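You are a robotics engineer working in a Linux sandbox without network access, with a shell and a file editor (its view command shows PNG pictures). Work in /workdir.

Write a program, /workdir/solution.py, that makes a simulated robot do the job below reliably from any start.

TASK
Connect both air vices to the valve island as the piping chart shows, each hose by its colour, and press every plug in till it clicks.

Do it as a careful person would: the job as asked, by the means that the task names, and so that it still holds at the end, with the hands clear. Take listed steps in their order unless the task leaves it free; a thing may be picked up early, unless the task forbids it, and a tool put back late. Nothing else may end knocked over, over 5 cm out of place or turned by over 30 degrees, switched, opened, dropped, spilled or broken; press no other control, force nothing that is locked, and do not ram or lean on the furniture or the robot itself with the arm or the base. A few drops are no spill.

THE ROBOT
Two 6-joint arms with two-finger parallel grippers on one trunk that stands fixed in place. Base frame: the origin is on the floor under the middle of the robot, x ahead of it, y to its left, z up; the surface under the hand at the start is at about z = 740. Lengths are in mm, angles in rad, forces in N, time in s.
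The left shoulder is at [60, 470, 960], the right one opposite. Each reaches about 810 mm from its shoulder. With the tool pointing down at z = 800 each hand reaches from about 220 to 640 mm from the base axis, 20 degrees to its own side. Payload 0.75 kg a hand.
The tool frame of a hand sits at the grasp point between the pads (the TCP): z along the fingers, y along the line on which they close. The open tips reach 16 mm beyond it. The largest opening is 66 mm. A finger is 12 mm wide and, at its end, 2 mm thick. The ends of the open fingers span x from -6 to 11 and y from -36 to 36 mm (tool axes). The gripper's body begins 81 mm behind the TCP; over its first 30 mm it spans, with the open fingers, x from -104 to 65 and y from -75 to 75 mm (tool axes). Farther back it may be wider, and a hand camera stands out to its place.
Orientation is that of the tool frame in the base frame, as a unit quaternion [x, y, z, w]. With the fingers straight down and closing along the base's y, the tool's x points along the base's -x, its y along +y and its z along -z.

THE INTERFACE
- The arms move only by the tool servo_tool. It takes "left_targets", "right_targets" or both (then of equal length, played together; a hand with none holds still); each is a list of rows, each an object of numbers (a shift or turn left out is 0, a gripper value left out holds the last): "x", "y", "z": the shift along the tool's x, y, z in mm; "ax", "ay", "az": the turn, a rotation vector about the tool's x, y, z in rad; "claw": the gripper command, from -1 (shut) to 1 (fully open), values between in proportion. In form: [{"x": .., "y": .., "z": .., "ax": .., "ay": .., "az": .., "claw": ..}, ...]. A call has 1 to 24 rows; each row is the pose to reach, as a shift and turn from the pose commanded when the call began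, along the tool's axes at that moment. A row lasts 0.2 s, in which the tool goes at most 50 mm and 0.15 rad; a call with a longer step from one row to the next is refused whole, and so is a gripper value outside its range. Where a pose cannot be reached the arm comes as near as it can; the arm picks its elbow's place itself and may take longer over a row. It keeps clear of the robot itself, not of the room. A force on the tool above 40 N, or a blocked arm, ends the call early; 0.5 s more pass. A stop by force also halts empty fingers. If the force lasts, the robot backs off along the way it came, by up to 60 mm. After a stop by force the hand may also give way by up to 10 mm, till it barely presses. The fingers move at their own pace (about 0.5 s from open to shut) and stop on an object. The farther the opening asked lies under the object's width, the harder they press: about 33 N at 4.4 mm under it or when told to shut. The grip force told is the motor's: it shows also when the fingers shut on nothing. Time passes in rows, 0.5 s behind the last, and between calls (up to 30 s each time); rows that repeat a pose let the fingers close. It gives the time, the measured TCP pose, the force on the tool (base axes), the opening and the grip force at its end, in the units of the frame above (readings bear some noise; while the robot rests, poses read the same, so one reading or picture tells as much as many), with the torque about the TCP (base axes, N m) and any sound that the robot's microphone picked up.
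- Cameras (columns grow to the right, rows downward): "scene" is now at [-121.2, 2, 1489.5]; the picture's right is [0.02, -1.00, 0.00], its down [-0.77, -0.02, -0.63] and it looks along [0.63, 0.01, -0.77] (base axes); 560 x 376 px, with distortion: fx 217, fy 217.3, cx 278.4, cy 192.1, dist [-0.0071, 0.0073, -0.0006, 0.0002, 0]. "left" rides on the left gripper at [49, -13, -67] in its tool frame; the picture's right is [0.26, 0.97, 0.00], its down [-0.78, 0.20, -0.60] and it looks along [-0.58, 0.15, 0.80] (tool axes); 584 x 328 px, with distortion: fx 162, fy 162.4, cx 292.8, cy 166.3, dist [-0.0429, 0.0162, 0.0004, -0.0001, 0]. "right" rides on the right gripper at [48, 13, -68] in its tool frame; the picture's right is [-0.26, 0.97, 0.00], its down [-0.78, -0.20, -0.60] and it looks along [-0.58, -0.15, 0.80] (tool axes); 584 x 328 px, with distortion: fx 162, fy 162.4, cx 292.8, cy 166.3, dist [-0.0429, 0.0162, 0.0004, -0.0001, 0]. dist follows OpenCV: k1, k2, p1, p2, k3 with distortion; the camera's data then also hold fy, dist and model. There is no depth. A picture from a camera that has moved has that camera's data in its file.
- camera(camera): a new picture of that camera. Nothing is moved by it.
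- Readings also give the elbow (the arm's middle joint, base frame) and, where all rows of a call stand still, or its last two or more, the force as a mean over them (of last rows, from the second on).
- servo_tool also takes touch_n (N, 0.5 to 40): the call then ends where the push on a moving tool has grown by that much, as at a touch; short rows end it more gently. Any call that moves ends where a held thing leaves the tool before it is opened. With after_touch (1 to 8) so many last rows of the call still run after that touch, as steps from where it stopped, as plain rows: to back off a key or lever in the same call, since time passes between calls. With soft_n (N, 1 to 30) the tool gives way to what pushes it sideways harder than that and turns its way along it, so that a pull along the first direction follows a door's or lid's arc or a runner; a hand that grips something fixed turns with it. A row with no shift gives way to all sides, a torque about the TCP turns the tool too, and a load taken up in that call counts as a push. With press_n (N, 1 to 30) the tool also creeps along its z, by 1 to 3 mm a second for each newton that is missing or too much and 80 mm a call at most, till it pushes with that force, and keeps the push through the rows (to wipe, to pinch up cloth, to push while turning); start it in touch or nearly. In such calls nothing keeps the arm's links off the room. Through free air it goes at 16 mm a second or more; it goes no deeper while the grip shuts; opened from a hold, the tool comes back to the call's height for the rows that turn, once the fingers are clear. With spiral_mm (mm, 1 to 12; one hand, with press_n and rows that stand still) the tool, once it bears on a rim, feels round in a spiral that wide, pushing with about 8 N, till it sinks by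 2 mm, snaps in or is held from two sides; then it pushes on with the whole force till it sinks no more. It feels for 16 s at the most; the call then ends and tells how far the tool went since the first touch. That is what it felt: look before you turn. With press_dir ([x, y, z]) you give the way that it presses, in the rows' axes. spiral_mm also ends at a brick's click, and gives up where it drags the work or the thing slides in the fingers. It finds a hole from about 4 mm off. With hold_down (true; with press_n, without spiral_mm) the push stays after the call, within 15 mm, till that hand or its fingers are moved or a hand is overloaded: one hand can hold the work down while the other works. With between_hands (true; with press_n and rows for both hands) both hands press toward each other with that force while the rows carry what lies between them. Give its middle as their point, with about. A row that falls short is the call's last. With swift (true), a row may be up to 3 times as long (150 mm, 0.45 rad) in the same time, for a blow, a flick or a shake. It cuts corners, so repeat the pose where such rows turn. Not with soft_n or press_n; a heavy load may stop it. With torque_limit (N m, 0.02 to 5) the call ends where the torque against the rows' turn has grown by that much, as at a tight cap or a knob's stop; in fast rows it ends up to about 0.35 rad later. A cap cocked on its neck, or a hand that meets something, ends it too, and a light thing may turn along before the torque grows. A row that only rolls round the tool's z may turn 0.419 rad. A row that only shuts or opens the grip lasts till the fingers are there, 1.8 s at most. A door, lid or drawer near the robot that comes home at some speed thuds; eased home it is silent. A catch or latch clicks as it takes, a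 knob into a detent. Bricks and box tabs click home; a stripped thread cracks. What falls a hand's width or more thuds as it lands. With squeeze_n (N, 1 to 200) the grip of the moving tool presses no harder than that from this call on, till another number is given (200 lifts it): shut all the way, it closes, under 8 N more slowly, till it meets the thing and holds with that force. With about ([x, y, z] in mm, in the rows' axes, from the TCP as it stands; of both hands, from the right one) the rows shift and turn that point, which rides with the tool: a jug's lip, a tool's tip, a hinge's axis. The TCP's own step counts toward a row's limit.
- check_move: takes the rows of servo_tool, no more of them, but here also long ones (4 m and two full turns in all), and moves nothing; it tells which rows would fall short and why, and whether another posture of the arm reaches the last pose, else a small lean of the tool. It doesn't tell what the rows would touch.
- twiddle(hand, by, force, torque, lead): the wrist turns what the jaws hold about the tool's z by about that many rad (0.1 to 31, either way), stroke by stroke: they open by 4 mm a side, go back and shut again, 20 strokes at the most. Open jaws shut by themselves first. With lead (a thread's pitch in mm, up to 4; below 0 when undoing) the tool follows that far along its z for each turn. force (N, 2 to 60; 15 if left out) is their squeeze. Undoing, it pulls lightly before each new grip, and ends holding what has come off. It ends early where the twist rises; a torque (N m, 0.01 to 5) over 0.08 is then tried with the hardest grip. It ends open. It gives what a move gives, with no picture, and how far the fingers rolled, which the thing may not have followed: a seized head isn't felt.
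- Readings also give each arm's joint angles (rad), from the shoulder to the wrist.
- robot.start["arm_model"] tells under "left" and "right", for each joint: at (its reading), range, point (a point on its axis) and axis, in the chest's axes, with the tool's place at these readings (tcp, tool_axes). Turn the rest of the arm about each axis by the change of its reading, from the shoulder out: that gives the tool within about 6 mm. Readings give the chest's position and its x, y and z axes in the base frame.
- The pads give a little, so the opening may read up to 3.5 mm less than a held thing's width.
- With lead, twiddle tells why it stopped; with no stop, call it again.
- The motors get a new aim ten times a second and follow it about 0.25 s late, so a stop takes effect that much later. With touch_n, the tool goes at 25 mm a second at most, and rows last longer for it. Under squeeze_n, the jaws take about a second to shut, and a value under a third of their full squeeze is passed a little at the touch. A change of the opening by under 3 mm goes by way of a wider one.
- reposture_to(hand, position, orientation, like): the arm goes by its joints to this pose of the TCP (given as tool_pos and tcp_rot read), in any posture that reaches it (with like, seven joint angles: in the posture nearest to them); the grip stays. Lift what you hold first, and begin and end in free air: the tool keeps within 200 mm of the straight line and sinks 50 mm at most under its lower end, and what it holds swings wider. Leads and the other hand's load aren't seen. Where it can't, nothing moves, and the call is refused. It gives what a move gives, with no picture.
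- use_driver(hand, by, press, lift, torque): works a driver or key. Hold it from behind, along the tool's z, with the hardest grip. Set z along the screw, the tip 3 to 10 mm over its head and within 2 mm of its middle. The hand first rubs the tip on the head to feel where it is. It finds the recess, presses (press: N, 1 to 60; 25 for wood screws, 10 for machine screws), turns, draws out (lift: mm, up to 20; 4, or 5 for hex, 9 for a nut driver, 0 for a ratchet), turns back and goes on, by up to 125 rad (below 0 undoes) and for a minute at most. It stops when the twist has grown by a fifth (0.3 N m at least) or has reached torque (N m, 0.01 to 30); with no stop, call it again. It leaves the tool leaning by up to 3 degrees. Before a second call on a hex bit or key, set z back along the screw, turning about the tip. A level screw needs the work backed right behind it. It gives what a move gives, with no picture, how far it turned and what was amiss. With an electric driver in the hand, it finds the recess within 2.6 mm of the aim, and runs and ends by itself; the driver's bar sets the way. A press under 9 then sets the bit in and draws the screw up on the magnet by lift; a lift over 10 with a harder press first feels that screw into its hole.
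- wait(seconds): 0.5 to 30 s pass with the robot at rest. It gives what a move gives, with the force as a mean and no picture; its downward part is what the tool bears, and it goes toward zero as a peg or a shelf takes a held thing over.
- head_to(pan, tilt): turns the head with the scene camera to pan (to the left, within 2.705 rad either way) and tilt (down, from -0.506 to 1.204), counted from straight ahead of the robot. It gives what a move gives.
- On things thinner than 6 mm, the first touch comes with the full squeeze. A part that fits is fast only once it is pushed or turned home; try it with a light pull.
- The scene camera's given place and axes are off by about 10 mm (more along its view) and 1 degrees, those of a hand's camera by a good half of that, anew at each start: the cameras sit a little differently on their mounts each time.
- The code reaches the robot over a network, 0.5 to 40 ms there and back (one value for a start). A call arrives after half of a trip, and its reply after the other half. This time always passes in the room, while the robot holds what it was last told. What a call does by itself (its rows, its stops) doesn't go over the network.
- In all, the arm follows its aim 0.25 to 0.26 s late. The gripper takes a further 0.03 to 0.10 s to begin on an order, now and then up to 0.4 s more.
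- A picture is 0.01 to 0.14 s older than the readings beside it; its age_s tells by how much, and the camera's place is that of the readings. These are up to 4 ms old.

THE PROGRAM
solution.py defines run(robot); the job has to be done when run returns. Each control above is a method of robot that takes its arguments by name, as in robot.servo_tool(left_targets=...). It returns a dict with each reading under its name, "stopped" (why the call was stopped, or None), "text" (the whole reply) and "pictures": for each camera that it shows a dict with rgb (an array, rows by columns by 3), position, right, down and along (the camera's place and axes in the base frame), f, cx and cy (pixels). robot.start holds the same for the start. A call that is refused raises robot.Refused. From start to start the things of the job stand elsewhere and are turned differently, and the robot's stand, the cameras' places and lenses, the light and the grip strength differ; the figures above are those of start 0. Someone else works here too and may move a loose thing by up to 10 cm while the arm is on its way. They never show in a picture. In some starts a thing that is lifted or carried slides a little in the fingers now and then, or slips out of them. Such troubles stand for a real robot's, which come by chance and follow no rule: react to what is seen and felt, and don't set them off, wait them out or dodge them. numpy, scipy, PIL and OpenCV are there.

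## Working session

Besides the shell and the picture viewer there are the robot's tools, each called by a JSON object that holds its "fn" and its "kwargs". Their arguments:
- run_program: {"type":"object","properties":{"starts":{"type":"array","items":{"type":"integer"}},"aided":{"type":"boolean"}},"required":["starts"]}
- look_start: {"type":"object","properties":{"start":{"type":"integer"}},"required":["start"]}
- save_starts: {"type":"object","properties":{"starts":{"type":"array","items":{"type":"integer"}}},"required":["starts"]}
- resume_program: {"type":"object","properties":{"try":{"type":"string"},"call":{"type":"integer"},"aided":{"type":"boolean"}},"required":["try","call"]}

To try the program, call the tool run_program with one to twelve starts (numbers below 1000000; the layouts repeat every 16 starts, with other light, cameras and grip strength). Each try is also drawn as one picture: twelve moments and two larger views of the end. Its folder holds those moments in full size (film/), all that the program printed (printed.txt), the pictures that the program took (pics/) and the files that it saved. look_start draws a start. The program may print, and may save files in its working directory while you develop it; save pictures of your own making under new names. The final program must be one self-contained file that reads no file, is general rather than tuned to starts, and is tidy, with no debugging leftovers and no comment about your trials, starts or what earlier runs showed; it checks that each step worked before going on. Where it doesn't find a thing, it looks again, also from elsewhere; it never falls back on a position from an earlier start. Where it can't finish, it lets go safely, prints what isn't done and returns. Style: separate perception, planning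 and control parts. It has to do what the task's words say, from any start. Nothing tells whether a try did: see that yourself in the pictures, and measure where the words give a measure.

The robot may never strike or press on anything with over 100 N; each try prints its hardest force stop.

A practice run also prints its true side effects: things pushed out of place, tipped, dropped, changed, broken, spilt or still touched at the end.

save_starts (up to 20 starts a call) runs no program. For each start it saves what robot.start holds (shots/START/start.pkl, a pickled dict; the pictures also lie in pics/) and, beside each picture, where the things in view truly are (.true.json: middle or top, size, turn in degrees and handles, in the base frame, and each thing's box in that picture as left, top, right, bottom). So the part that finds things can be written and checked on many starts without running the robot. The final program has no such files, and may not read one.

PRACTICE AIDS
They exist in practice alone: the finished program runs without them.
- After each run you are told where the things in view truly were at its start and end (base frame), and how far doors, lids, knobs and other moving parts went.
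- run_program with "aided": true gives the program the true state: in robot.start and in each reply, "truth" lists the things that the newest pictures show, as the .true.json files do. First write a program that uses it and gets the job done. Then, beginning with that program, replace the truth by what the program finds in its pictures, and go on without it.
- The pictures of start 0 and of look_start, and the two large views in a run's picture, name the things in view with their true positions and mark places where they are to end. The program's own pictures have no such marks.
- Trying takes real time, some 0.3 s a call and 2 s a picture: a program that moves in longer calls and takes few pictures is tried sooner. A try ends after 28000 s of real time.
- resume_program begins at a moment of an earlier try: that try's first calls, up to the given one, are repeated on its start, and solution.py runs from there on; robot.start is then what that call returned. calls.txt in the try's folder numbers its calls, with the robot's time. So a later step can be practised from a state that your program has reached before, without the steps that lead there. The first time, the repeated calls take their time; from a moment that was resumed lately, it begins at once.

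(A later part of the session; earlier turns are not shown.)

```bash
cd /workdir && cat src/e_clearance.py src/f_motion.py src/g_steps.py
```

```text
# ======================================================================================
# Planning: what the arms must keep clear of
# ======================================================================================

# Low and high corners of the rig's parts in its own axes: the island and the chart, then a vice.
ISLAND_BLOCKS = [((-48, -124, 0), (80, 124, 9)), ((-40, -105, 0), (70, 105, 42)), ((16, -105, 0), (72, 105, 68)),
                 ((-15, -137, 0), (60, 137, 45)), ((90, -420, 0), (400, 420, 270))]
VICE_BLOCKS = [((-57, 162, 0), (57, 413, 13)), ((-29, 186, 0), (29, 302, 62)), ((-39, 328, 0), (39, 411, 64))]
RIG_BLOCKS = np.array(ISLAND_BLOCKS + VICE_BLOCKS + [(np.multiply(high, (1, -1, 1)), np.multiply(low, (1, -1, 1)))
                                                     for low, high in VICE_BLOCKS], float)

# Balls that fill a finger (y counted from its pad) and the left gripper's body: x, y, z, radius.
FINGER_BALLS = np.array([(-2, 2, 15, 2), (5.5, 2, 15, 2), (-2, 3.6, 9, 3.6), (5, 3.6, 9, 3.6), (1.5, 5.7, 1, 6.5),
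                         (2, 8.4, -9, 8.5), (3, 12.5, -22, 12), (4, 18, -40, 17), (6, 18, -60, 21)])
BODY_BALLS = np.array([(-3, y, -94, 26) for y in (-56, -28, 0, 28, 56)]
                      + [(-86, 0, -118, 28), (-50, 0, -112, 21), (47, -13, -72, 20)]
                      + [(0, 0, z, 36) for z in (-130, -165, -200)], float)


def hand_balls(hand, opening, held=None):
    """Balls that fill the hand, and the plug that it holds, in tool axes."""
    finger = FINGER_BALLS + [0, opening / 2, 0, 0]
    plug = np.zeros((0, 4)) if held is None else plug_balls(held)
    return np.vstack([finger, finger * [1, -1, 1, 1], BODY_BALLS * [1, SIDE[hand], 1, 1], plug])


def plug_balls(plug):
    return np.array([np.r_[plug.middle + along * plug.axis, radius]
                     for along, radius in ((19, 4), (4, 9), (-7, 9), (-19, 4))])


def hose_balls(course):
    points = np.vstack([course, (course[1:] + course[:-1]) / 2])
    return np.column_stack([points, np.full(len(points), HOSE_RADIUS)])


def gap_between(balls, others):
    """For each set of balls, the narrowest gap to the other balls."""
    if len(others) == 0:
        return np.full(len(balls), np.inf)
    a, b = balls[..., :3], others[:, :3]
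    square = np.sum(a * a, -1)[..., None] + np.sum(b * b, -1) - 2 * a @ b.T
    return (np.sqrt(np.maximum(square, 0)) - others[:, 3] - balls[..., 3:]).min((1, 2))


class Obstacles:
    """The firm things (table, deck, rig, seated plugs) and the yielding ones (hoses, loose plugs).

    The plug `wanted` and the hose's end behind it, and the port `aimed_at`, are left out.
    """

    def __init__(self, bench, wanted=None, aimed_at=None, carried=None, firm_only=False):
        self.rig = bench.rig
        firm = [[np.r_[mouth - depth * UP, 11]] for name, mouth in bench.rig.ports.items() if name != aimed_at
                for depth in (9, 20)]
        yielding = [np.zeros((0, 4))]
        for plug in bench.plugs:
            if plug is not wanted:
                (firm if plug.port else yielding).append(plug_balls(plug))
        for hose in bench.hoses:
            if hose is not carried:
                balls = hose_balls(hose.course)
                own_end = any(plug is wanted for plug in hose.plugs)
                yielding.append(balls[norm(balls[:, :3] - wanted.middle) > 110] if own_end else balls)
        self.firm, self.yielding = np.vstack(firm), np.vstack(yielding[:1] if firm_only else yielding)

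    def gaps(self, hand, path, balls):
        """For each posture of a path, the arm's gap to firm things and to yielding ones.

        The fingertips and a held plug may touch the table, so they are not measured against it.
        """
        placed = []
        for q in path:
            tcp, axes, joints, _ = arm_chain(hand, q)
            forearm = joints[3] + np.linspace(0.13, 0.8, 6)[:, None] * (joints[2] - joints[3])
            placed.append(np.column_stack([np.vstack([tcp + balls[:, :3] @ axes.T, forearm]),
                                           np.r_[balls[:, 3], np.full(6, 32.0)]]))
        placed = np.array(placed)
        centres, radii = placed[..., :3], placed[..., 3]
        local = ((centres - self.rig.middle) @ self.rig.axes)[:, :, None]
        beyond = np.abs(local - RIG_BLOCKS.mean(1)) - np.abs(RIG_BLOCKS[:, 1] - RIG_BLOCKS[:, 0]) / 2
        blocks = (norm(np.maximum(beyond, 0)) + np.minimum(beyond.max(-1), 0)).min(2)
        deck = np.hypot(np.maximum(centres[..., 0] - DECK_EDGE, 0), np.maximum(centres[..., 2] - DECK_Z, 0))
        table = np.where(radii > 10, centres[..., 2] - TABLE_Z, np.inf)
        firm = (np.minimum(np.minimum(blocks, deck), table) - radii).min(1)
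        return np.minimum(firm, gap_between(placed, self.firm)), gap_between(placed, self.yielding)


# ======================================================================================
# Planning: postures and paths
# ======================================================================================

# Where the left hand's camera looks from: eye, target, and the side that the fingers hide.
PARK = ((300, 430, 1080), (380, 350, 750), (1, 0, 0))
SURVEY = (PARK, ((270, 300, 970), (290, 300, 748), (1, 0, 0)), ((400, 380, 950), (530, 350, 800), (1, 0, 0.5)),
          ((470, 430, 950), (520, 270, 790), (0.5, -1, 0.5)), ((380, 200, 980), (400, 260, 748), (0, -1, 0)),
          ((470, 250, 980), (540, 230, 800), (1, 0.4, 0)), ((370, 190, 930), (540, 260, 800), (0, 0, 1)),
          ((410, 100, 940), (540, 110, 790), (0, 0, 1)), ((450, 40, 970), (540, -20, 800), (1, -0.5, 0)),
          ((300, 60, 970), (320, 0, 748), (1, -0.3, 0)), ((380, 130, 980), (380, 60, 748), (0.3, 1, 0)),
          ((350, 120, 1080), (600, 50, 830), (0, 0, 1)))
LOOKOUTS = (PARK, ((250, 290, 1030), (280, 270, 748), (1, 0, 0)), ((270, 60, 1040), (320, 40, 748), (1, 0, 0)),
            ((310, 180, 1080), (540, 160, 780), (1, 0, 0)))
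MORE_LOOKOUTS = (((400, 380, 1110), (560, 300, 780), (1, 0, 0)), ((400, 100, 1130), (590, 40, 780), (1, 0, 0)),
                 ((310, 190, 1040), (300, 150, 748), (0.3, -1, 0)), ((250, 400, 1010), (270, 390, 748), (1, 0, 0)))
ABOVE_HOSES = 985.0


def lookout(hand, view, shift=(0, 0, 0)):
    """The posture for one of the views above, mirrored for the right hand; None if it is out of reach."""
    eye, target, ahead = np.multiply(view, (1.0, SIDE[hand], 1.0))
    return inverse(hand, *viewing_pose(hand, eye + shift, target + shift, ahead))


def shortfall(value, wanted):
    return max(0.0, 1 - value / wanted)


def strain(q):
    """How ill a posture suits fine work: a straight wrist or elbow. Infinite if it can't be used."""
    if q is None or q[4] < 0.3 or q[2] < 0.42 or np.any(q < JOINT_MIN + 0.1) or np.any(q > JOINT_MAX - 0.1):
        return np.inf
    return shortfall(q[4] - 0.3, 0.3) + shortfall(q[2] - 0.42, 0.35)


def crowding(obstacles, hand, path, balls, room):
    """The cost of having less than `room` along a path. Infinite if it hits something firm."""
    firm, yielding = (gaps.min() for gaps in obstacles.gaps(hand, path, balls))
    return np.inf if firm < 0.5 else 3 * shortfall(firm, room) + min(shortfall(yielding, room), 1.5)


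def subdivide(hand, path, shift, turn):
    """Postures along a path of joint-linear legs, at most `shift` and `turn` apart."""
    steps = []
    for start, end in zip(path, path[1:]):
        poses = [forward(hand, q) for q in np.linspace(start, end, 5)]
        need = max(max(norm(a[0] - b[0]) / shift, norm(rotvec(a[1].T @ b[1])) / turn) for a, b in zip(poses, poses[1:]))
        steps += list(np.linspace(start, end, int(4 * need) + 2)[1:])
    return steps


def glide(hand, poses):
    """Postures that take the tool straight from pose to pose, or None if the arm can't follow."""
    path = [inverse(hand, *poses[0])]
    for (start, first), (end, last) in zip(poses, poses[1:]):
        turn = rotvec(last @ first.T)
        count = int(max(norm(end - start) / 22, norm(turn) / 0.08)) + 1
        path += [inverse(hand, start + share * (end - start), rot(share * turn) @ first)
                 for share in np.arange(1, count + 1) / count]
    if any(q is None or q[4] < 0.2 or q[2] < 0.35 or np.any(q > JOINT_MAX - 0.06) or np.any(q < JOINT_MIN + 0.06)
           for q in path):
        return None
    return path if np.abs(np.diff(path, axis=0)).max() < 0.5 else None


def rising_path(hand, q):
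    """A path that takes the hand up above any hose, drooping it if the wrist needs that."""
    tcp, axes = forward(hand, q)
    droop = np.cross(axes[:, 2], -UP)
    paths = (glide(hand, [(tcp, axes), (np.r_[tcp[:2] - back * axes[:2, 2], max(tcp[2], ABOVE_HOSES)], rot(share * droop) @ axes)])
             for share in (0, 0.4, 0.8) for back in (50, 0))
    return next((path for path in paths if path is not None), [q])


def route(hand, start, goal, obstacles, opening):
    """The clearest of a few ways from one posture to another for an empty hand."""
    park = lookout(hand, PARK)

    def ways_out(q):
        tcp, axes = forward(hand, q)
        shifts = ((0, 0, max(1000 - tcp[2], 30)), (min(330 - tcp[0], -30), 0, max(950 - tcp[2], 30)), -90 * axes[:, 2])
        vias = [inverse(hand, tcp + shift, axes) for shift in shifts]
        return [[]] + [[via] for via in vias if via is not None and via[4] > 0.2 and np.abs(via - q).max() < 1.3]

    def cost(way):
        path = subdivide(hand, way, 35, 0.25)
        firm, yielding = obstacles.gaps(hand, path, hand_balls(hand, opening))
        return (len(path) + 30 * np.sum(np.maximum(1 - firm / 25, 0) ** 2) + 300 * np.sum(firm < 0)
                + 6 * np.sum(np.clip(1 - yielding / 25, 0, 2)))

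    ways = [[start] + out + back + [goal] for out in ways_out(start) for back in ways_out(goal)]
    return min(ways + [[start, park, goal]], key=cost)[1:]


# ======================================================================================
# Planning: grips, insertions and the next step
# ======================================================================================

# The fingers lean toward the stem, so that the hose passes the gripper and the camera sees the port.
LEAN_COSTS = {rad(35): 0.0, rad(25): 0.4, rad(15): 1.0}
OPENING_COSTS = {34.0: 0.0, 26.0: 0.5}
ROLLS = rad(np.r_[-165:-30:15, -30:30:5, 30:181:15])
# How far the fingertips pass the plug's axis: at best, for pressing it home, and for just moving it.
FULL_REACH, FIRM_REACH, LEAST_REACH = 11.0, 6.0, 3.0
RELEASE_OPENING = 30.0
STAND_OFF = 70.0
HOVER = 40.0
# With one plug upright, the hose arches over and its other plug stands about this far away.
ARCH_SPAN = 270.0
FAIR_COST = 14.0


@dataclass
class Grip:
    """A hand's pose round a plug or its hose; `side` points from there toward the hand's camera."""
    hand: str
    lean: float
    opening: float
    side: np.ndarray
    reach: float
    tcp: np.ndarray
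    axes: np.ndarray
    held: Plug
    cost: float = 0.0
    on_hose: bool = False

    @property
    def lift(self):
        """The way by which the open hand comes and the plug leaves."""
        way = UP + 0.3 * self.side
        return unit(way - self.axes[:, 1] * (way @ self.axes[:, 1]))

    def pose(self, away=0.0):
        return self.tcp + away * self.lift, self.axes


@dataclass
class Step:
    """One plug to be taken and either pressed into `port` or laid down at a better `place`."""
    hose: Hose
    plug: Plug
    grip: Grip
    cost: float
    port: str = None
    heading: float = 0.0
    place: Plug = None

    @property
    def far_plug(self):
        return self.hose.plugs[self.hose.plugs[0] is self.plug]


def held_plug(colour, lean, reach):
    """Where a plug lies in tool axes when the fingertips pass its axis by `reach` and stop short of the stem."""
    axis, side = np.array([np.cos(lean), 0, np.sin(lean)]), np.array([np.sin(lean), 0, -np.cos(lean)])
    return Plug(colour, (axis @ TIP_CORNERS[1] - 7.3) * axis + (side @ TIP_CORNERS[0] + reach) * side, axis)


def grip_round(hand, plug, lean, opening, side):
    """The grip from this side, as deep as the table allows; None if that is too shallow."""
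    axes = frame(plug.axis * np.sin(lean) - side * np.cos(lean), plug.axis)

    def room(width):
        tips = np.vstack([TIP_CORNERS + (0, y, 0) for y in (-width / 2 - 2, width / 2 + 2)])
        lowest = plug.middle[2] + ((tips - held_plug(None, lean, 0).middle) @ axes[2]).min()
        return (lowest - TABLE_Z) / max(side[2], 1e-3)

    reach = min(room(2 * PLUG_RADIUS), room(opening) + 2.5, FULL_REACH)
    if reach < LEAST_REACH:
        return None
    held = held_plug(plug.colour, lean, reach)
    return Grip(hand, lean, opening, side, reach, plug.middle - axes @ held.middle, axes, held)


def grips_for(hand, plug, obstacles, leans=LEAN_COSTS, openings=OPENING_COSTS):
    """The usable grips of one hand on a plug."""
    top = frame(plug.axis, UP + (-0.01, 0, 0))[:, 0]
    grips = []
    for roll, lean, opening in itertools.product(ROLLS, leans, openings):
        side = rot(roll * plug.axis) @ top
        grip = grip_round(hand, plug, lean, opening, side) if side[2] > -0.2 else None
        if grip is None:
            continue
        path = [inverse(hand, *grip.pose(away)) for away in (0, 25, STAND_OFF)]
        grip.cost = (LEAN_COSTS[lean] + OPENING_COSTS[opening] + 1.5 * (top[2] - side[2]) + 4 * shortfall(grip.reach, 8)
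                     + max(map(strain, path)))
        if np.isfinite(grip.cost):
            grip.cost += (crowding(obstacles, hand, path, hand_balls(hand, opening), 12)
                          + 2 * crowding(obstacles, hand, path[:1], hand_balls(hand, 20), 4))
        if np.isfinite(grip.cost):
            grips.append(grip)
    return grips


def adjusted_grip(grip, plug, obstacles):
    """The grip most like a planned one on the plug as it is now seen; None if there is none."""
    leans = [lean for lean in LEAN_COSTS if lean <= grip.lean]
    grips = [other for other in grips_for(grip.hand, plug, obstacles, leans, [grip.opening])
             if other.reach >= min(grip.reach - 1, FIRM_REACH)]
    return min(grips, key=lambda other: other.cost + 4 * norm(rotvec(other.axes @ grip.axes.T)), default=None)


def side_view(grip, plug, obstacles):
    """A posture from which the camera sees the plug at an angle to the grip's own line of sight."""
    options = []
    for roll, away in itertools.product(rad([-45, 45, -30, 30, 0]), (70, 110)):
        turn = rot(roll * plug.axis)
        q = inverse(grip.hand, plug.middle + turn @ (grip.tcp - plug.middle + away * grip.side), turn @ grip.axes)
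        if np.isfinite(strain(q)):
            options.append((crowding(obstacles, grip.hand, [q], hand_balls(grip.hand, 66), 25) + 0.3 * strain(q)
                            - 2 * abs(roll) + away / 200, q))
    cost, q = min(options, key=lambda option: option[0], default=(np.inf, None))
    return q if np.isfinite(cost) else inverse(grip.hand, *grip.pose(STAND_OFF))


def port_pose(held, mouth, heading, height, back=0.0):
    """The tool pose that holds a plug upright with its tip `height` over a port and `back` before it."""
    ahead = np.array([np.cos(heading), np.sin(heading), 0])
    axes = frame(-UP, ahead) @ frame(held.axis, np.array([0, 0, 1.0])).T
    return mouth + height * UP - back * ahead - axes @ held.tip, axes


def headings_for(hand, held, mouth, obstacles):
    """The cost of each usable direction from which a hand can bring a held plug to a port."""
    costs = {}
    for heading in rad(np.arange(-70, 71, 5)):
        path = [inverse(hand, *port_pose(held, mouth, heading, height, back))
                for height, back in ((-STEM_DEPTH, 0), (HOVER, 0), (HOVER, 45), (HOVER, 90))]
        cost = 0.3 * abs(heading) + max(map(strain, path))
        if np.isfinite(cost):
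            cost += crowding(obstacles, hand, path, hand_balls(hand, RELEASE_OPENING), 12)
        if np.isfinite(cost):
            costs[heading] = cost
    return costs


def turning_cost(axes, held, mouth, heading, far_end):
    """The cost of turning a plug from its grip to the port, and of a hose that then runs over the hand."""
    turn = norm(rotvec(port_pose(held, mouth, heading, 0)[1] @ axes.T))
    overhead = -unit((far_end - mouth)[:2]) @ (np.cos(heading), np.sin(heading))
    return 0.5 * turn + 1.5 * max(overhead - 0.4, 0)


def carry_path(hand, start, held, mouth, heading, far_plug, obstacles):
    """A path from the lifted pose to the hover over a port; None if there is none.

    A free hose is first drawn along in front of the rig, so that its far plug trails clear of it.
    """
    ends = [port_pose(held, mouth, heading, HOVER, 90), port_pose(held, mouth, heading, HOVER)]
    tcp, axes = port_pose(held, mouth, heading, HOVER + 20)
    vias = [[(tcp - depth * obstacles.rig.axes[:, 0] + rise * UP, axes)] for rise in (0, 60) for depth in (160, 110)]
    options = []
    for rank, via in enumerate([[]] + vias if far_plug.port else vias + [[]]):
        path = glide(hand, [start] + via + ends)
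        if path is None:
            continue
        cost = 0.2 * rank + crowding(obstacles, hand, path, hand_balls(hand, 17, held), 15)
        span = max(norm(forward(hand, q)[0] - far_plug.middle) for q in path)
        if far_plug.port and span > max(340, norm(start[0] - far_plug.middle) + 10):
            continue
        options.append((cost, path))
    cost, path = min(options, key=lambda option: option[0], default=(np.inf, None))
    return path if np.isfinite(cost) else None


def shift_path(grip, plug, place, obstacles):
    """A path that lifts a gripped plug and lays it down at another place; None if there is none."""
    turn = rot_z(np.arctan2(*place.axis[1::-1]) - np.arctan2(*plug.axis[1::-1]))
    tcp, axes = place.middle + turn @ (grip.tcp - plug.middle) + 4 * UP, turn @ grip.axes
    lifted = grip.pose(STAND_OFF)
    path = glide(grip.hand, [lifted, (np.r_[tcp[:2], max(lifted[0][2], tcp[2] + 50)], axes), (tcp, axes)])
    if path is None or np.isinf(crowding(obstacles, grip.hand, path, hand_balls(grip.hand, 17), 10)):
        return None
    return path


def trailing_plug(plug, mouth, rig):
    """Where a hose's far plug will come to stand when the near one is brought to a port."""
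    place = plug.middle[:2]
    for lead in (mouth[:2] - 160 * rig.axes[:2, 0], mouth[:2]):
        place = lead + (place - lead) * min(1.0, ARCH_SPAN / norm(place - lead))
    return Plug(plug.colour, np.r_[place, TABLE_Z + 18], unit(np.r_[unit(place - mouth[:2]), -1]))


class Planner:
    """Chooses the next step on a bench as it was last seen.

    `setbacks` lists the hand and the plug's place of each step that went wrong.
    """

    def __init__(self, bench, setbacks):
        self.bench, self.setbacks = bench, setbacks
        self._headings = {}

    def headings(self, grip, port):
        key = (grip.hand, grip.lean, port)
        if key not in self._headings:
            self._headings[key] = headings_for(grip.hand, held_plug(None, grip.lean, 9), self.bench.rig.ports[port],
                                               Obstacles(self.bench, aimed_at=port))
        return self._headings[key]

    def grips(self, plug, obstacles, reach=FIRM_REACH, **choices):
        """For each hand and lean, the best few grips that are at least `reach` deep."""
        kinds = {}
        for hand in SIDE:
            for grip in grips_for(hand, plug, obstacles, **choices):
                grip.cost += sum(1.5 if other == hand else 0.7 for other, place in self.setbacks
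                                 if norm(place - plug.middle) < 25)
                if grip.reach >= reach:
                    kinds.setdefault((hand, grip.lean), []).append(grip)
        return [grip for grips in kinds.values() for grip in sorted(grips, key=lambda grip: grip.cost)[:12]]

    def insertions(self, hose, plug, grips, port, far_end):
        """For each grip, a few steps into this port."""
        mouth = self.bench.rig.ports[port]
        for grip in grips:
            costs = {heading: cost + turning_cost(grip.axes, grip.held, mouth, heading, far_end)
                     for heading, cost in self.headings(grip, port).items()}
            for heading in sorted(costs, key=costs.get)[:9:4]:
                yield Step(hose, plug, grip, grip.cost + costs[heading], port, heading)

    def steps_for(self, hose, plug, far_plug, grips):
        """The steps that seat a plug; those that begin a hose bear the likely cost of finishing it."""
        rig, steps = self.bench.rig, []
        if far_plug.port:
            return list(self.insertions(hose, plug, grips, PARTNER[far_plug.port], far_plug.middle))
        for port in self.bench.open_ports(plug.colour):
            mouth, partner = rig.ports[port], PARTNER[port]
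            foot = trailing_plug(far_plug, mouth, rig)
            span = foot.middle[:2] - mouth[:2]
            swing = np.arccos(np.clip(unit(span) @ unit(rig.ports[partner] - mouth)[:2], -1, 1))
            firsts = list(self.insertions(hose, plug, grips, port, foot.middle)) if swing < 2.0 else []
            if firsts:
                seconds = self.insertions(hose, foot, self.imagined_grips(foot), partner, mouth)
                outlook = (min([step.cost for step in seconds] + [8.0]) + 0.5 * swing
                           + 10 * shortfall(norm(span), ARCH_SPAN - 20))
                steps += [replace(step, cost=step.cost + outlook) for step in firsts]
        return steps

    def imagined_grips(self, plug):
        return self.grips(plug, Obstacles(self.bench, firm_only=True), openings=[max(OPENING_COSTS)])

    def ranked(self, steps):
        """Order steps: hoses near the rig first, and so that the other hose of a colour keeps good ports."""
        best = {}
        for step in steps:
            key = (id(step.hose), step.plug.colour, frozenset((step.port, PARTNER[step.port])))
            best[key] = min(best.get(key, np.inf), step.cost)

        def total(step):
            rest = [(step.port in pair, cost) for (hose, colour, pair), cost in best.items()
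                    if colour == step.plug.colour and hose != id(step.hose)]
            left = min([cost for taken, cost in rest if not taken] + [20.0])
            regret = left - min([cost for _, cost in rest] + [left])
            return step.cost + regret + (self.bench.rig.middle[0] - step.hose.course[:, 0].mean()) / 60

        return sorted(steps, key=total)

    def best_insertion(self, ends):
        steps = [step for hose, plug, far_plug in ends
                 for step in self.steps_for(hose, plug, far_plug, self.grips(plug, Obstacles(self.bench, plug)))]
        for step in self.ranked([step for step in steps if step.cost < FAIR_COST])[:60]:
            obstacles = Obstacles(self.bench, step.plug, step.port, step.hose)
            if carry_path(step.grip.hand, step.grip.pose(STAND_OFF), step.grip.held, self.bench.rig.ports[step.port],
                          step.heading, step.far_plug, obstacles) is not None:
                return step
        return None

    def plug_grips(self, hose, plug):
        return self.grips(plug, Obstacles(self.bench, plug), LEAST_REACH)

    def hose_grips(self, hose, plug):
        """Grips on the hose a little behind a plug."""
        course = hose.course if hose.plugs[0] is plug else hose.course[::-1]
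        obstacles, grips = Obstacles(self.bench, plug, carried=hose), []
        for k in (4, 7, 11):
            middle = np.r_[course[k, :2], max(course[k, 2], TABLE_Z + HOSE_RADIUS + 0.5)]
            piece = Plug(plug.colour, middle, unit(course[k - 2] - course[k + 2]))
            grips += [replace(grip, cost=grip.cost + k / 4, on_hose=True)
                      for grip in self.grips(piece, obstacles, LEAST_REACH)]
        return grips

    def places(self, plug, far_plug):
        """Places on the open table to which a plug can be swung or drawn, each with where the far plug then is."""
        swings = (0.3, 0.6, 1.0, 1.5, 2.0) if far_plug.port else (0.2, 0.4, 0.8, 1.3)
        for swing, draw in itertools.product(np.r_[swings, np.negative(swings)], (0,) if far_plug.port else (0, 150)):
            span = rot_z(swing) @ (plug.middle - far_plug.middle) * (1, 1, 0)
            middle = far_plug.middle + unit(span) * (ARCH_SPAN if far_plug.port else norm(span) + draw)
            axis = rot_z(swing) @ plug.axis
            place = Plug(plug.colour, np.r_[middle[:2], TABLE_Z + max(8, 3 - PLUG_HALF * axis[2])], axis)
            if DECK_EDGE + 100 < middle[0] < self.bench.rig.middle[0] - 90:
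                yield place, replace(far_plug, middle=far_plug.middle + draw * unit(span))

    def best_shift(self, ends, grips_on):
        """Move a plug to where it can be taken and seated better."""
        steps = []
        for hose, plug, far_plug in ends:
            grips = sorted(grips_on(hose, plug), key=lambda grip: grip.cost)[:16]
            obstacles = Obstacles(self.bench, plug, carried=hose)
            for place, drawn in self.places(plug, far_plug):
                grip = next((grip for grip in grips if shift_path(grip, plug, place, obstacles) is not None), None)
                if grip is not None:
                    outlook = [step.cost for step in self.steps_for(hose, place, drawn, self.imagined_grips(place))]
                    cost = grip.cost + min(outlook + [20.0]) + norm(place.middle - plug.middle) / 200
                    steps.append(Step(hose, plug, grip, cost, place=place))
        return min(steps, key=lambda step: step.cost, default=None)

    def turn(self, hose, plug, far_plug):
        """When a plug's turn comes: hoses that no other lies on, then plugs that lie on the rig, then hoses begun."""
        pinned = any(other.lies_on(hose) for other in self.bench.unfinished if other is not hose)
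        on_table = (plug.middle - self.bench.rig.middle) @ self.bench.rig.axes[:, 0] < -45
        return pinned, on_table, far_plug.port is None

    def next_step(self):
        """Seat a plug whose turn it is, or move it first, by its hose if need be. None if nothing goes."""
        groups = {}
        for hose in self.bench.unfinished:
            for plug, far_plug in (hose.plugs, hose.plugs[::-1]):
                if plug.port is None:
                    groups.setdefault(self.turn(hose, plug, far_plug), []).append((hose, plug, far_plug))
        for _, ends in sorted(groups.items()):
            step = (self.best_insertion(ends) or self.best_shift(ends, self.plug_grips)
                    or self.best_shift(ends, self.hose_grips))
            if step is not None:
                return step
        return None
```

```bash
cd /workdir && cat src/h_control.py src/i_job.py
```

```text
# ======================================================================================
# Control
# ======================================================================================

class Trouble(Exception):
    """A step did not go as planned."""


class Arm:
    """Drives one arm. Postures given to it are true ones; it allows for the errors of its readings."""
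    # How far each joint trails its command for friction, and how far it gives per N m.
    PLAY = rad([0.25, 1.25, 0.7, 0.4, 0.45, 0.45])
    GIVE = rad([0.15, 0.32, 0.25, 0.8, 0.55, 0.8])

    def __init__(self, robot, hand):
        self.robot, self.hand = robot, hand
        self.mount = None
        self.offsets = np.zeros(6)
        self.opening = 66.0
        self.clicked = False
        self.leads = {}
        self._read(robot.start)
        self.command = self.motors

    def calibrate(self, mount):
        self.mount, self.offsets = mount, mount.offsets

    @property
    def posture(self):
        return self.motors + self.offsets

    @property
    def pose(self):
        return forward(self.hand, self.posture)

    def posture_for(self, tcp, axes):
        q = inverse(self.hand, tcp, axes)
        if q is None:
            raise Trouble(f'the {self.hand} arm cannot reach {tcp.round()}')
        return q

    def _read(self, reply):
        """Take in a reply; the joint readings are coarse, so the tool's pose sharpens them."""
        q = np.delete(np.array(reply[f'{self.hand}_joint angles'], float), 2)
        tcp, axes = forward(self.hand, q)
        told_axes = Rotation.from_quat(reply[f'{self.hand}_tcp_rot']).as_matrix()
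        miss = np.r_[reply[f'{self.hand}_tool_pos'] - tcp, 100 * rotvec(told_axes @ axes.T)]
        slope = jacobian(self.hand, q) * np.repeat([1, 100], 3)[:, None]
        self.motors = q + np.linalg.solve(slope.T @ slope + 200 ** 2 * np.eye(6), slope.T @ miss)
        self.width = reply[f'{self.hand}_width']
        self.clicked |= any('heard' in line and ('snap' in line or 'click' in line) for line in reply['text'].splitlines())

    def _call(self, control, **arguments):
        try:
            reply = control(**arguments)
        except self.robot.Refused as refusal:
            raise Trouble(f'a move of the {self.hand} arm was refused: {refusal}') from None
        self._read(reply)
        return reply['stopped']

    def _servo(self, commands, **options):
        """Play up to 24 postures of the motors; return why the call stopped, if it did."""
        start, axes = forward(self.hand, self.command)
        rows = []
        for q in commands:
            tcp, turned = forward(self.hand, q)
            values = np.r_[(tcp - start) @ axes, rotvec(axes.T @ turned), self.opening / 33 - 1]
            rows.append(dict(zip(('x', 'y', 'z', 'ax', 'ay', 'az', 'claw'), values.tolist())))
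        stopped = self._call(self.robot.servo_tool, **{f'{self.hand}_targets': rows}, **options)
        self.command = self.motors if stopped or options else commands[-1]
        return stopped

    def _play(self, commands, shift, turn, rest=1):
        steps = subdivide(self.hand, [self.command] + list(commands), shift, turn)
        steps += [steps[-1]] * rest
        for first in range(0, len(steps), 24):
            stopped = self._servo(steps[first:first + 24])
            if stopped:
                raise Trouble(f'the {self.hand} arm was stopped: {stopped}')

    def jump(self, q):
        """Go to a posture through free air by the robot's own joint move, which also resets the command."""
        command = q - self.offsets
        tcp, axes = forward(self.hand, command)
        stopped = self._call(self.robot.reposture_to, hand=self.hand, position=tcp.tolist(),
                             orientation=Rotation.from_matrix(axes).as_quat().tolist(),
                             like=np.insert(command, 2, 0).tolist())
        self.command = self.motors if stopped else command

    def follow(self, path, gently=False):
        self._play([q - self.offsets for q in path], *((24, 0.09) if gently else (40, 0.13)))

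    def _rates(self, direction):
        """How the joints turn for a small move of the tool in a direction."""
        slope = jacobian(self.hand, self.posture) * np.repeat([1, 300], 3)[:, None]
        return slope.T @ np.linalg.solve(slope @ slope.T + 25 * np.eye(6), np.r_[direction, 0, 0, 0])

    def settle(self, q, direction, tolerance):
        """Reach a posture closely, with every joint leaning on its friction as for a move in `direction`.

        Each try backs off and comes again, so the joints trail alike and the command can lead by that much.
        """
        sense = np.where(self._rates(direction) >= 0, 1.0, -1.0)
        goal = forward(self.hand, q)[0]
        for _ in range(6):
            aim = q - self.offsets + self.leads.get(tuple(sense), 0.7 * sense * self.PLAY)
            self._play([aim - share * sense * self.PLAY for share in (2.2, 2.2, 1.2, 0.5, 0.2, 0)], 30, 0.1)
            self.leads[tuple(sense)] = np.clip(aim - self.motors, -3 * self.PLAY - 0.01, 3 * self.PLAY + 0.01)
            if norm(self.pose[0] - goal) < tolerance:
                break
        return norm(self.pose[0] - goal)

    def advance(self, q):
        """Go on to a posture nearby with the lead that the command now has."""
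        self._play([self.command + q - self.posture], 5, 0.05, rest=2)

    def set_opening(self, opening):
        self.opening = opening
        self._play([self.command], 10, 0.1, rest=2)

    def relax(self):
        """Stop pressing on whatever the hand touches."""
        self._play([self.motors], 10, 0.1)

    def feel_for_bore(self, radius):
        """Lower the held plug and feel round in a spiral till it sinks."""
        down = self.pose[1].T @ -UP
        self._servo([self.command] * 4, press_n=6, press_dir=down.tolist(), spiral_mm=radius)

    def press_down(self, forces, travel):
        """Press straight down with growing force till a click is heard or the tool has gone too far."""
        start, q, place = self.command, self.posture, self.pose[0]
        per_newton = self.GIVE * (jacobian(self.hand, q)[:3].T @ -UP) / 1000 + self._rates(-UP) / 6
        for force in forces:
            if self.clicked or norm(self.pose[0] - place) > travel or self._servo([start + force * per_newton] * 3):
                break

    def view(self, holding=False):
        picture = self.robot.camera(camera=self.hand)['pictures'][self.hand]
        view = View(self.hand, picture, self.motors, self.width, holding)
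        return view.locate(self.mount or view.told_mount())


# ======================================================================================
# The job
# ======================================================================================

class Job:
    """Pipes the hoses one plug at a time: look, choose a step, take the plug, press it home."""
    ROUNDS = 26

    def __init__(self, robot):
        self.robot = robot
        self.arms = {hand: Arm(robot, hand) for hand in SIDE}
        self.head = self.bench = None
        self.views, self.filled, self.setbacks = [], set(), []
        self.trail = []

    def scene_view(self):
        view = View('scene', self.robot.camera(camera='scene')['pictures']['scene'])
        return view.locate(self.head or view.told_mount())

    def tour(self, spots, shift=(0, 0, 0)):
        """Take a view from each spot with each hand's camera."""
        views = []
        for hand, arm in self.arms.items():
            for q in (lookout(hand, spot, shift) for spot in spots):
                if q is not None:
                    arm.follow([q])
                    views.append(arm.view())
            arm.follow([lookout(hand, PARK)])
        return views

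    def survey(self):
        """Look at the rig from many sides, to calibrate the cameras and find the ports."""
        for hand, arm in self.arms.items():
            arm.jump(lookout(hand, PARK))
        self.robot.head_to(pan=0.0, tilt=0.9)
        views = [self.scene_view()]
        for shift in ((0, 0, 0), (20, 40, 20), (-20, -40, 30)):
            views += self.tour(SURVEY, shift)
            calibration = Calibration(views)
            for track in feature_tracks(views):
                calibration.add(track)
            calibration.solve((20, 8, 3, 1.2))
            rig = find_rig(calibration)
            self.note('survey', calibration=calibration)
            if rig is not None and all(calibration.support(hand) > 100 for hand in SIDE):
                break
        else:
            raise Trouble('the ports were not found')
        self.head = calibration.mount('scene')
        for hand, arm in self.arms.items():
            arm.calibrate(calibration.mount(hand))
        self.bench = Bench(rig, [], [])

    def look(self, thoroughly):
        """Find the plugs and hoses anew, from further spots too if anything is in doubt."""
        rig = self.bench.rig
        self.views = [self.scene_view()] + self.tour(LOOKOUTS)
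        if not thoroughly and all(shows_plug(self.views, rig, port) for port in self.filled):
            self.bench = see_bench(self.views, rig, self.filled)
            if self.bench.is_clear():
                return
        self.views += self.tour(MORE_LOOKOUTS)
        self.filled = {port for port in self.filled if shows_plug(self.views, rig, port)}
        self.bench = see_bench(self.views, rig, self.filled)

    def go(self, arm, goal, obstacles):
        arm.follow(route(arm.hand, arm.posture, goal, obstacles, arm.opening))

    def park(self, arm):
        """Rise first, since a hose that was just moved may now stand beside the hand."""
        park = lookout(arm.hand, PARK)
        arm.follow(rising_path(arm.hand, arm.posture))
        self.go(arm, park, Obstacles(self.bench))
        arm.opening = 66.0
        arm.follow([park])
        arm.jump(park)

    def aim(self, plug, grip, views, obstacles):
        """Measure the plug again with a new close view, and adjust the grip."""
        plug, _, match = fit_plug(views, plug, 4 * np.eye(3), 0.15 * np.eye(3))
        reversed_match = fit_plug(views, replace(plug, axis=-plug.axis), 4 * np.eye(3), 0.15 * np.eye(3))[2]
        self.note('aim', plug=plug, match=match, other=reversed_match)
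        if match < max(0.6, reversed_match - 0.03):
            raise Trouble('the plug does not lie as it was seen')
        plug = laid_down(plug)
        grip = adjusted_grip(grip, plug, obstacles)
        if grip is None:
            raise Trouble('the plug cannot be gripped as it lies')
        return plug, grip

    def approach(self, arm, step):
        """Bring the open hand near a step's plug, checking on the way; return the plug and the grip as they then are."""
        plug, grip = step.plug, step.grip
        obstacles, all_round = Obstacles(self.bench, plug), Obstacles(self.bench)
        if not grip.on_hose:
            self.go(arm, side_view(grip, plug, all_round), all_round)
            self.views.append(arm.view())
            plug, grip = self.aim(plug, grip, self.views, obstacles)
        arm.opening = grip.opening
        self.go(arm, arm.posture_for(*grip.pose(STAND_OFF)), obstacles)
        if not grip.on_hose:
            arm.settle(arm.posture_for(*grip.pose(25)), -grip.lift, 6.0)
            self.views.append(arm.view())
            plug, grip = self.aim(plug, grip, self.views, obstacles)
        return plug, grip

    def take(self, arm, plug, grip):
        """Grip and lift a plug; return it in tool axes."""
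        arm.settle(arm.posture_for(*grip.pose(20)), -grip.lift, 1.0)
        arm.advance(arm.posture_for(*grip.pose(-2 if grip.reach < FULL_REACH else 0)))
        self.note('down', arm=arm, grip=grip)
        arm.set_opening(0.0)
        tcp, axes = arm.pose
        held = Plug(plug.colour, (plug.middle - tcp) @ axes * (1, 0, 1), unit(plug.axis @ axes * (1, 0, 1)))
        self.note('shut', arm=arm, held=held)
        thinnest, thickest = (2, 2 * HOSE_RADIUS + 1) if grip.on_hose else (HELD_WIDTHS[0] - 1, HELD_WIDTHS[1] + 2)
        if not thinnest < arm.width < thickest:
            raise Trouble(f'the fingers shut to {arm.width} mm, so the grip has missed')
        self.trail = [arm.posture_for(*grip.pose(away)) for away in (4, 25, STAND_OFF)]
        arm.follow(self.trail[1:], gently=True)
        return held

    def carry(self, arm, path):
        if path is None:
            raise Trouble('there is no way on with this grip')
        self.trail += path
        arm.follow(path, gently=True)

    def check_hold(self, arm, held):
        """Measure how the plug sits between the fingers; return that and the view."""
        if arm.width < HELD_WIDTHS[0] - 2:
            raise Trouble('the plug has slipped out of the fingers')
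        view = arm.view(holding=True)
        held, match = fit_held_plug(view, held)
        self.note('hold', arm=arm, held=held, match=match)
        if match < 0.5:
            raise Trouble('the plug does not sit in the fingers as it should')
        return held, view

    def insert(self, arm, step, grip, held):
        """Carry the held plug to its port, feel for the bore, and press it in till it clicks."""
        ports = self.bench.rig.ports
        mouth = ports[step.port]
        self.carry(arm, carry_path(arm.hand, grip.pose(STAND_OFF), held, mouth, step.heading, step.far_plug,
                                   Obstacles(self.bench, step.plug, step.port, step.hose)))

        def posture(height, back=0.0):
            return arm.posture_for(*port_pose(held, mouth, step.heading, height, back))

        for radius in (4, 5, 6):
            views = []
            for height in (30, 15):
                arm.settle(posture(height), -UP, 4.0)
                held, view = self.check_hold(arm, held)
                views.append(view)
            mouth = ports[step.port] + row_offset(views, [ports[port] for port in ports if port not in self.filled])
            self.note('mouth', port=step.port, mouth=mouth)
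            arm.settle(posture(6), -UP, 0.7)
            self.note('over', arm=arm, held=held, mouth=mouth)
            arm.clicked = False
            arm.feel_for_bore(radius)
            self.note('felt', arm=arm, held=held, mouth=mouth)
            tcp, axes = arm.pose
            tip = tcp + axes @ held.tip - mouth
            if norm(tip[:2]) < 7 and 3 < -tip[2] < STEM_DEPTH + 4:
                arm.press_down((8, 14, 18, 22, 26), STEM_DEPTH)
                self.note('pressed', arm=arm, held=held, mouth=mouth)
            if arm.clicked:
                break
            tcp, axes = arm.pose
            arm.follow([arm.posture_for(tcp + 25 * UP, axes), posture(HOVER)], gently=True)
        else:
            raise Trouble('the plug did not click home')
        self.filled.add(step.port)
        self.trail = []
        print(f'A {held.colour} plug has clicked into {step.port}.')
        arm.relax()
        arm.set_opening(RELEASE_OPENING)
        tcp, axes = arm.pose
        arm.follow([arm.posture_for(tcp - 25 * axes[:, 2], axes), posture(25, 50), posture(HOVER, 90)], gently=True)

    def shift(self, arm, step, plug, grip):
        """Lay the lifted plug down at its new place."""
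        path = shift_path(grip, plug, step.place, Obstacles(self.bench, step.plug, carried=step.hose))
        self.carry(arm, path)
        self.trail = []
        arm.set_opening(grip.opening)
        arm.follow(path[:-5:-1])

    def let_go(self, arm):
        """Take what the hand still holds back along its trail to where it lay, and open the fingers."""
        trail, self.trail = self.trail, []
        try:
            arm.relax()
            if trail and arm.width > 2:
                nearest = np.argmin([norm(forward(arm.hand, q)[0] - arm.pose[0]) for q in trail])
                arm.follow(trail[nearest::-1], gently=True)
        except Trouble as trouble:
            print(f'Setback: {trouble}.')
        arm.set_opening(max(arm.opening, RELEASE_OPENING))

    def do(self, step):
        """Carry out a step and park the hand; return whether the step went as planned."""
        arm, done = self.arms[step.grip.hand], True
        try:
            plug, grip = self.approach(arm, step)
            held = self.take(arm, plug, grip)
            if step.port:
                self.insert(arm, step, grip, held)
            else:
                self.shift(arm, step, plug, grip)
        except Trouble as trouble:
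            print(f'Setback: {trouble}.')
            self.setbacks.append((arm.hand, step.plug.middle))
            self.let_go(arm)
            done = False
        self.park(arm)
        return done

    def pipe(self):
        """Work till every port is seen filled, or till nothing more can be done."""
        smooth, idle = True, 0
        for _ in range(self.ROUNDS):
            try:
                if not smooth:
                    for arm in self.arms.values():
                        self.park(arm)
                self.look(thoroughly=not smooth)
                self.note('look')
                if len(self.filled) == len(PORTS):
                    return
                step = Planner(self.bench, self.setbacks).next_step()
                self.note('step', step=step)
                idle = idle + 1 if step is None else 0
                if idle > 2:
                    return
                smooth = step is not None and self.do(step)
            except Trouble as trouble:
                print(f'Setback: {trouble}.')
                smooth = False

    def report(self):
        missing = [f'{a} to {b} ({colour})' for a, b, colour in PIPING if not {a, b} <= self.filled]
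        print('Not done: ' + ', '.join(missing) + '.' if missing else 'All four hoses are connected.')


def run(robot):
    job = Job(robot)
    try:
        job.survey()
        job.pipe()
    except Trouble as trouble:
        print(f'Stopped: {trouble}.')
    job.report()
```

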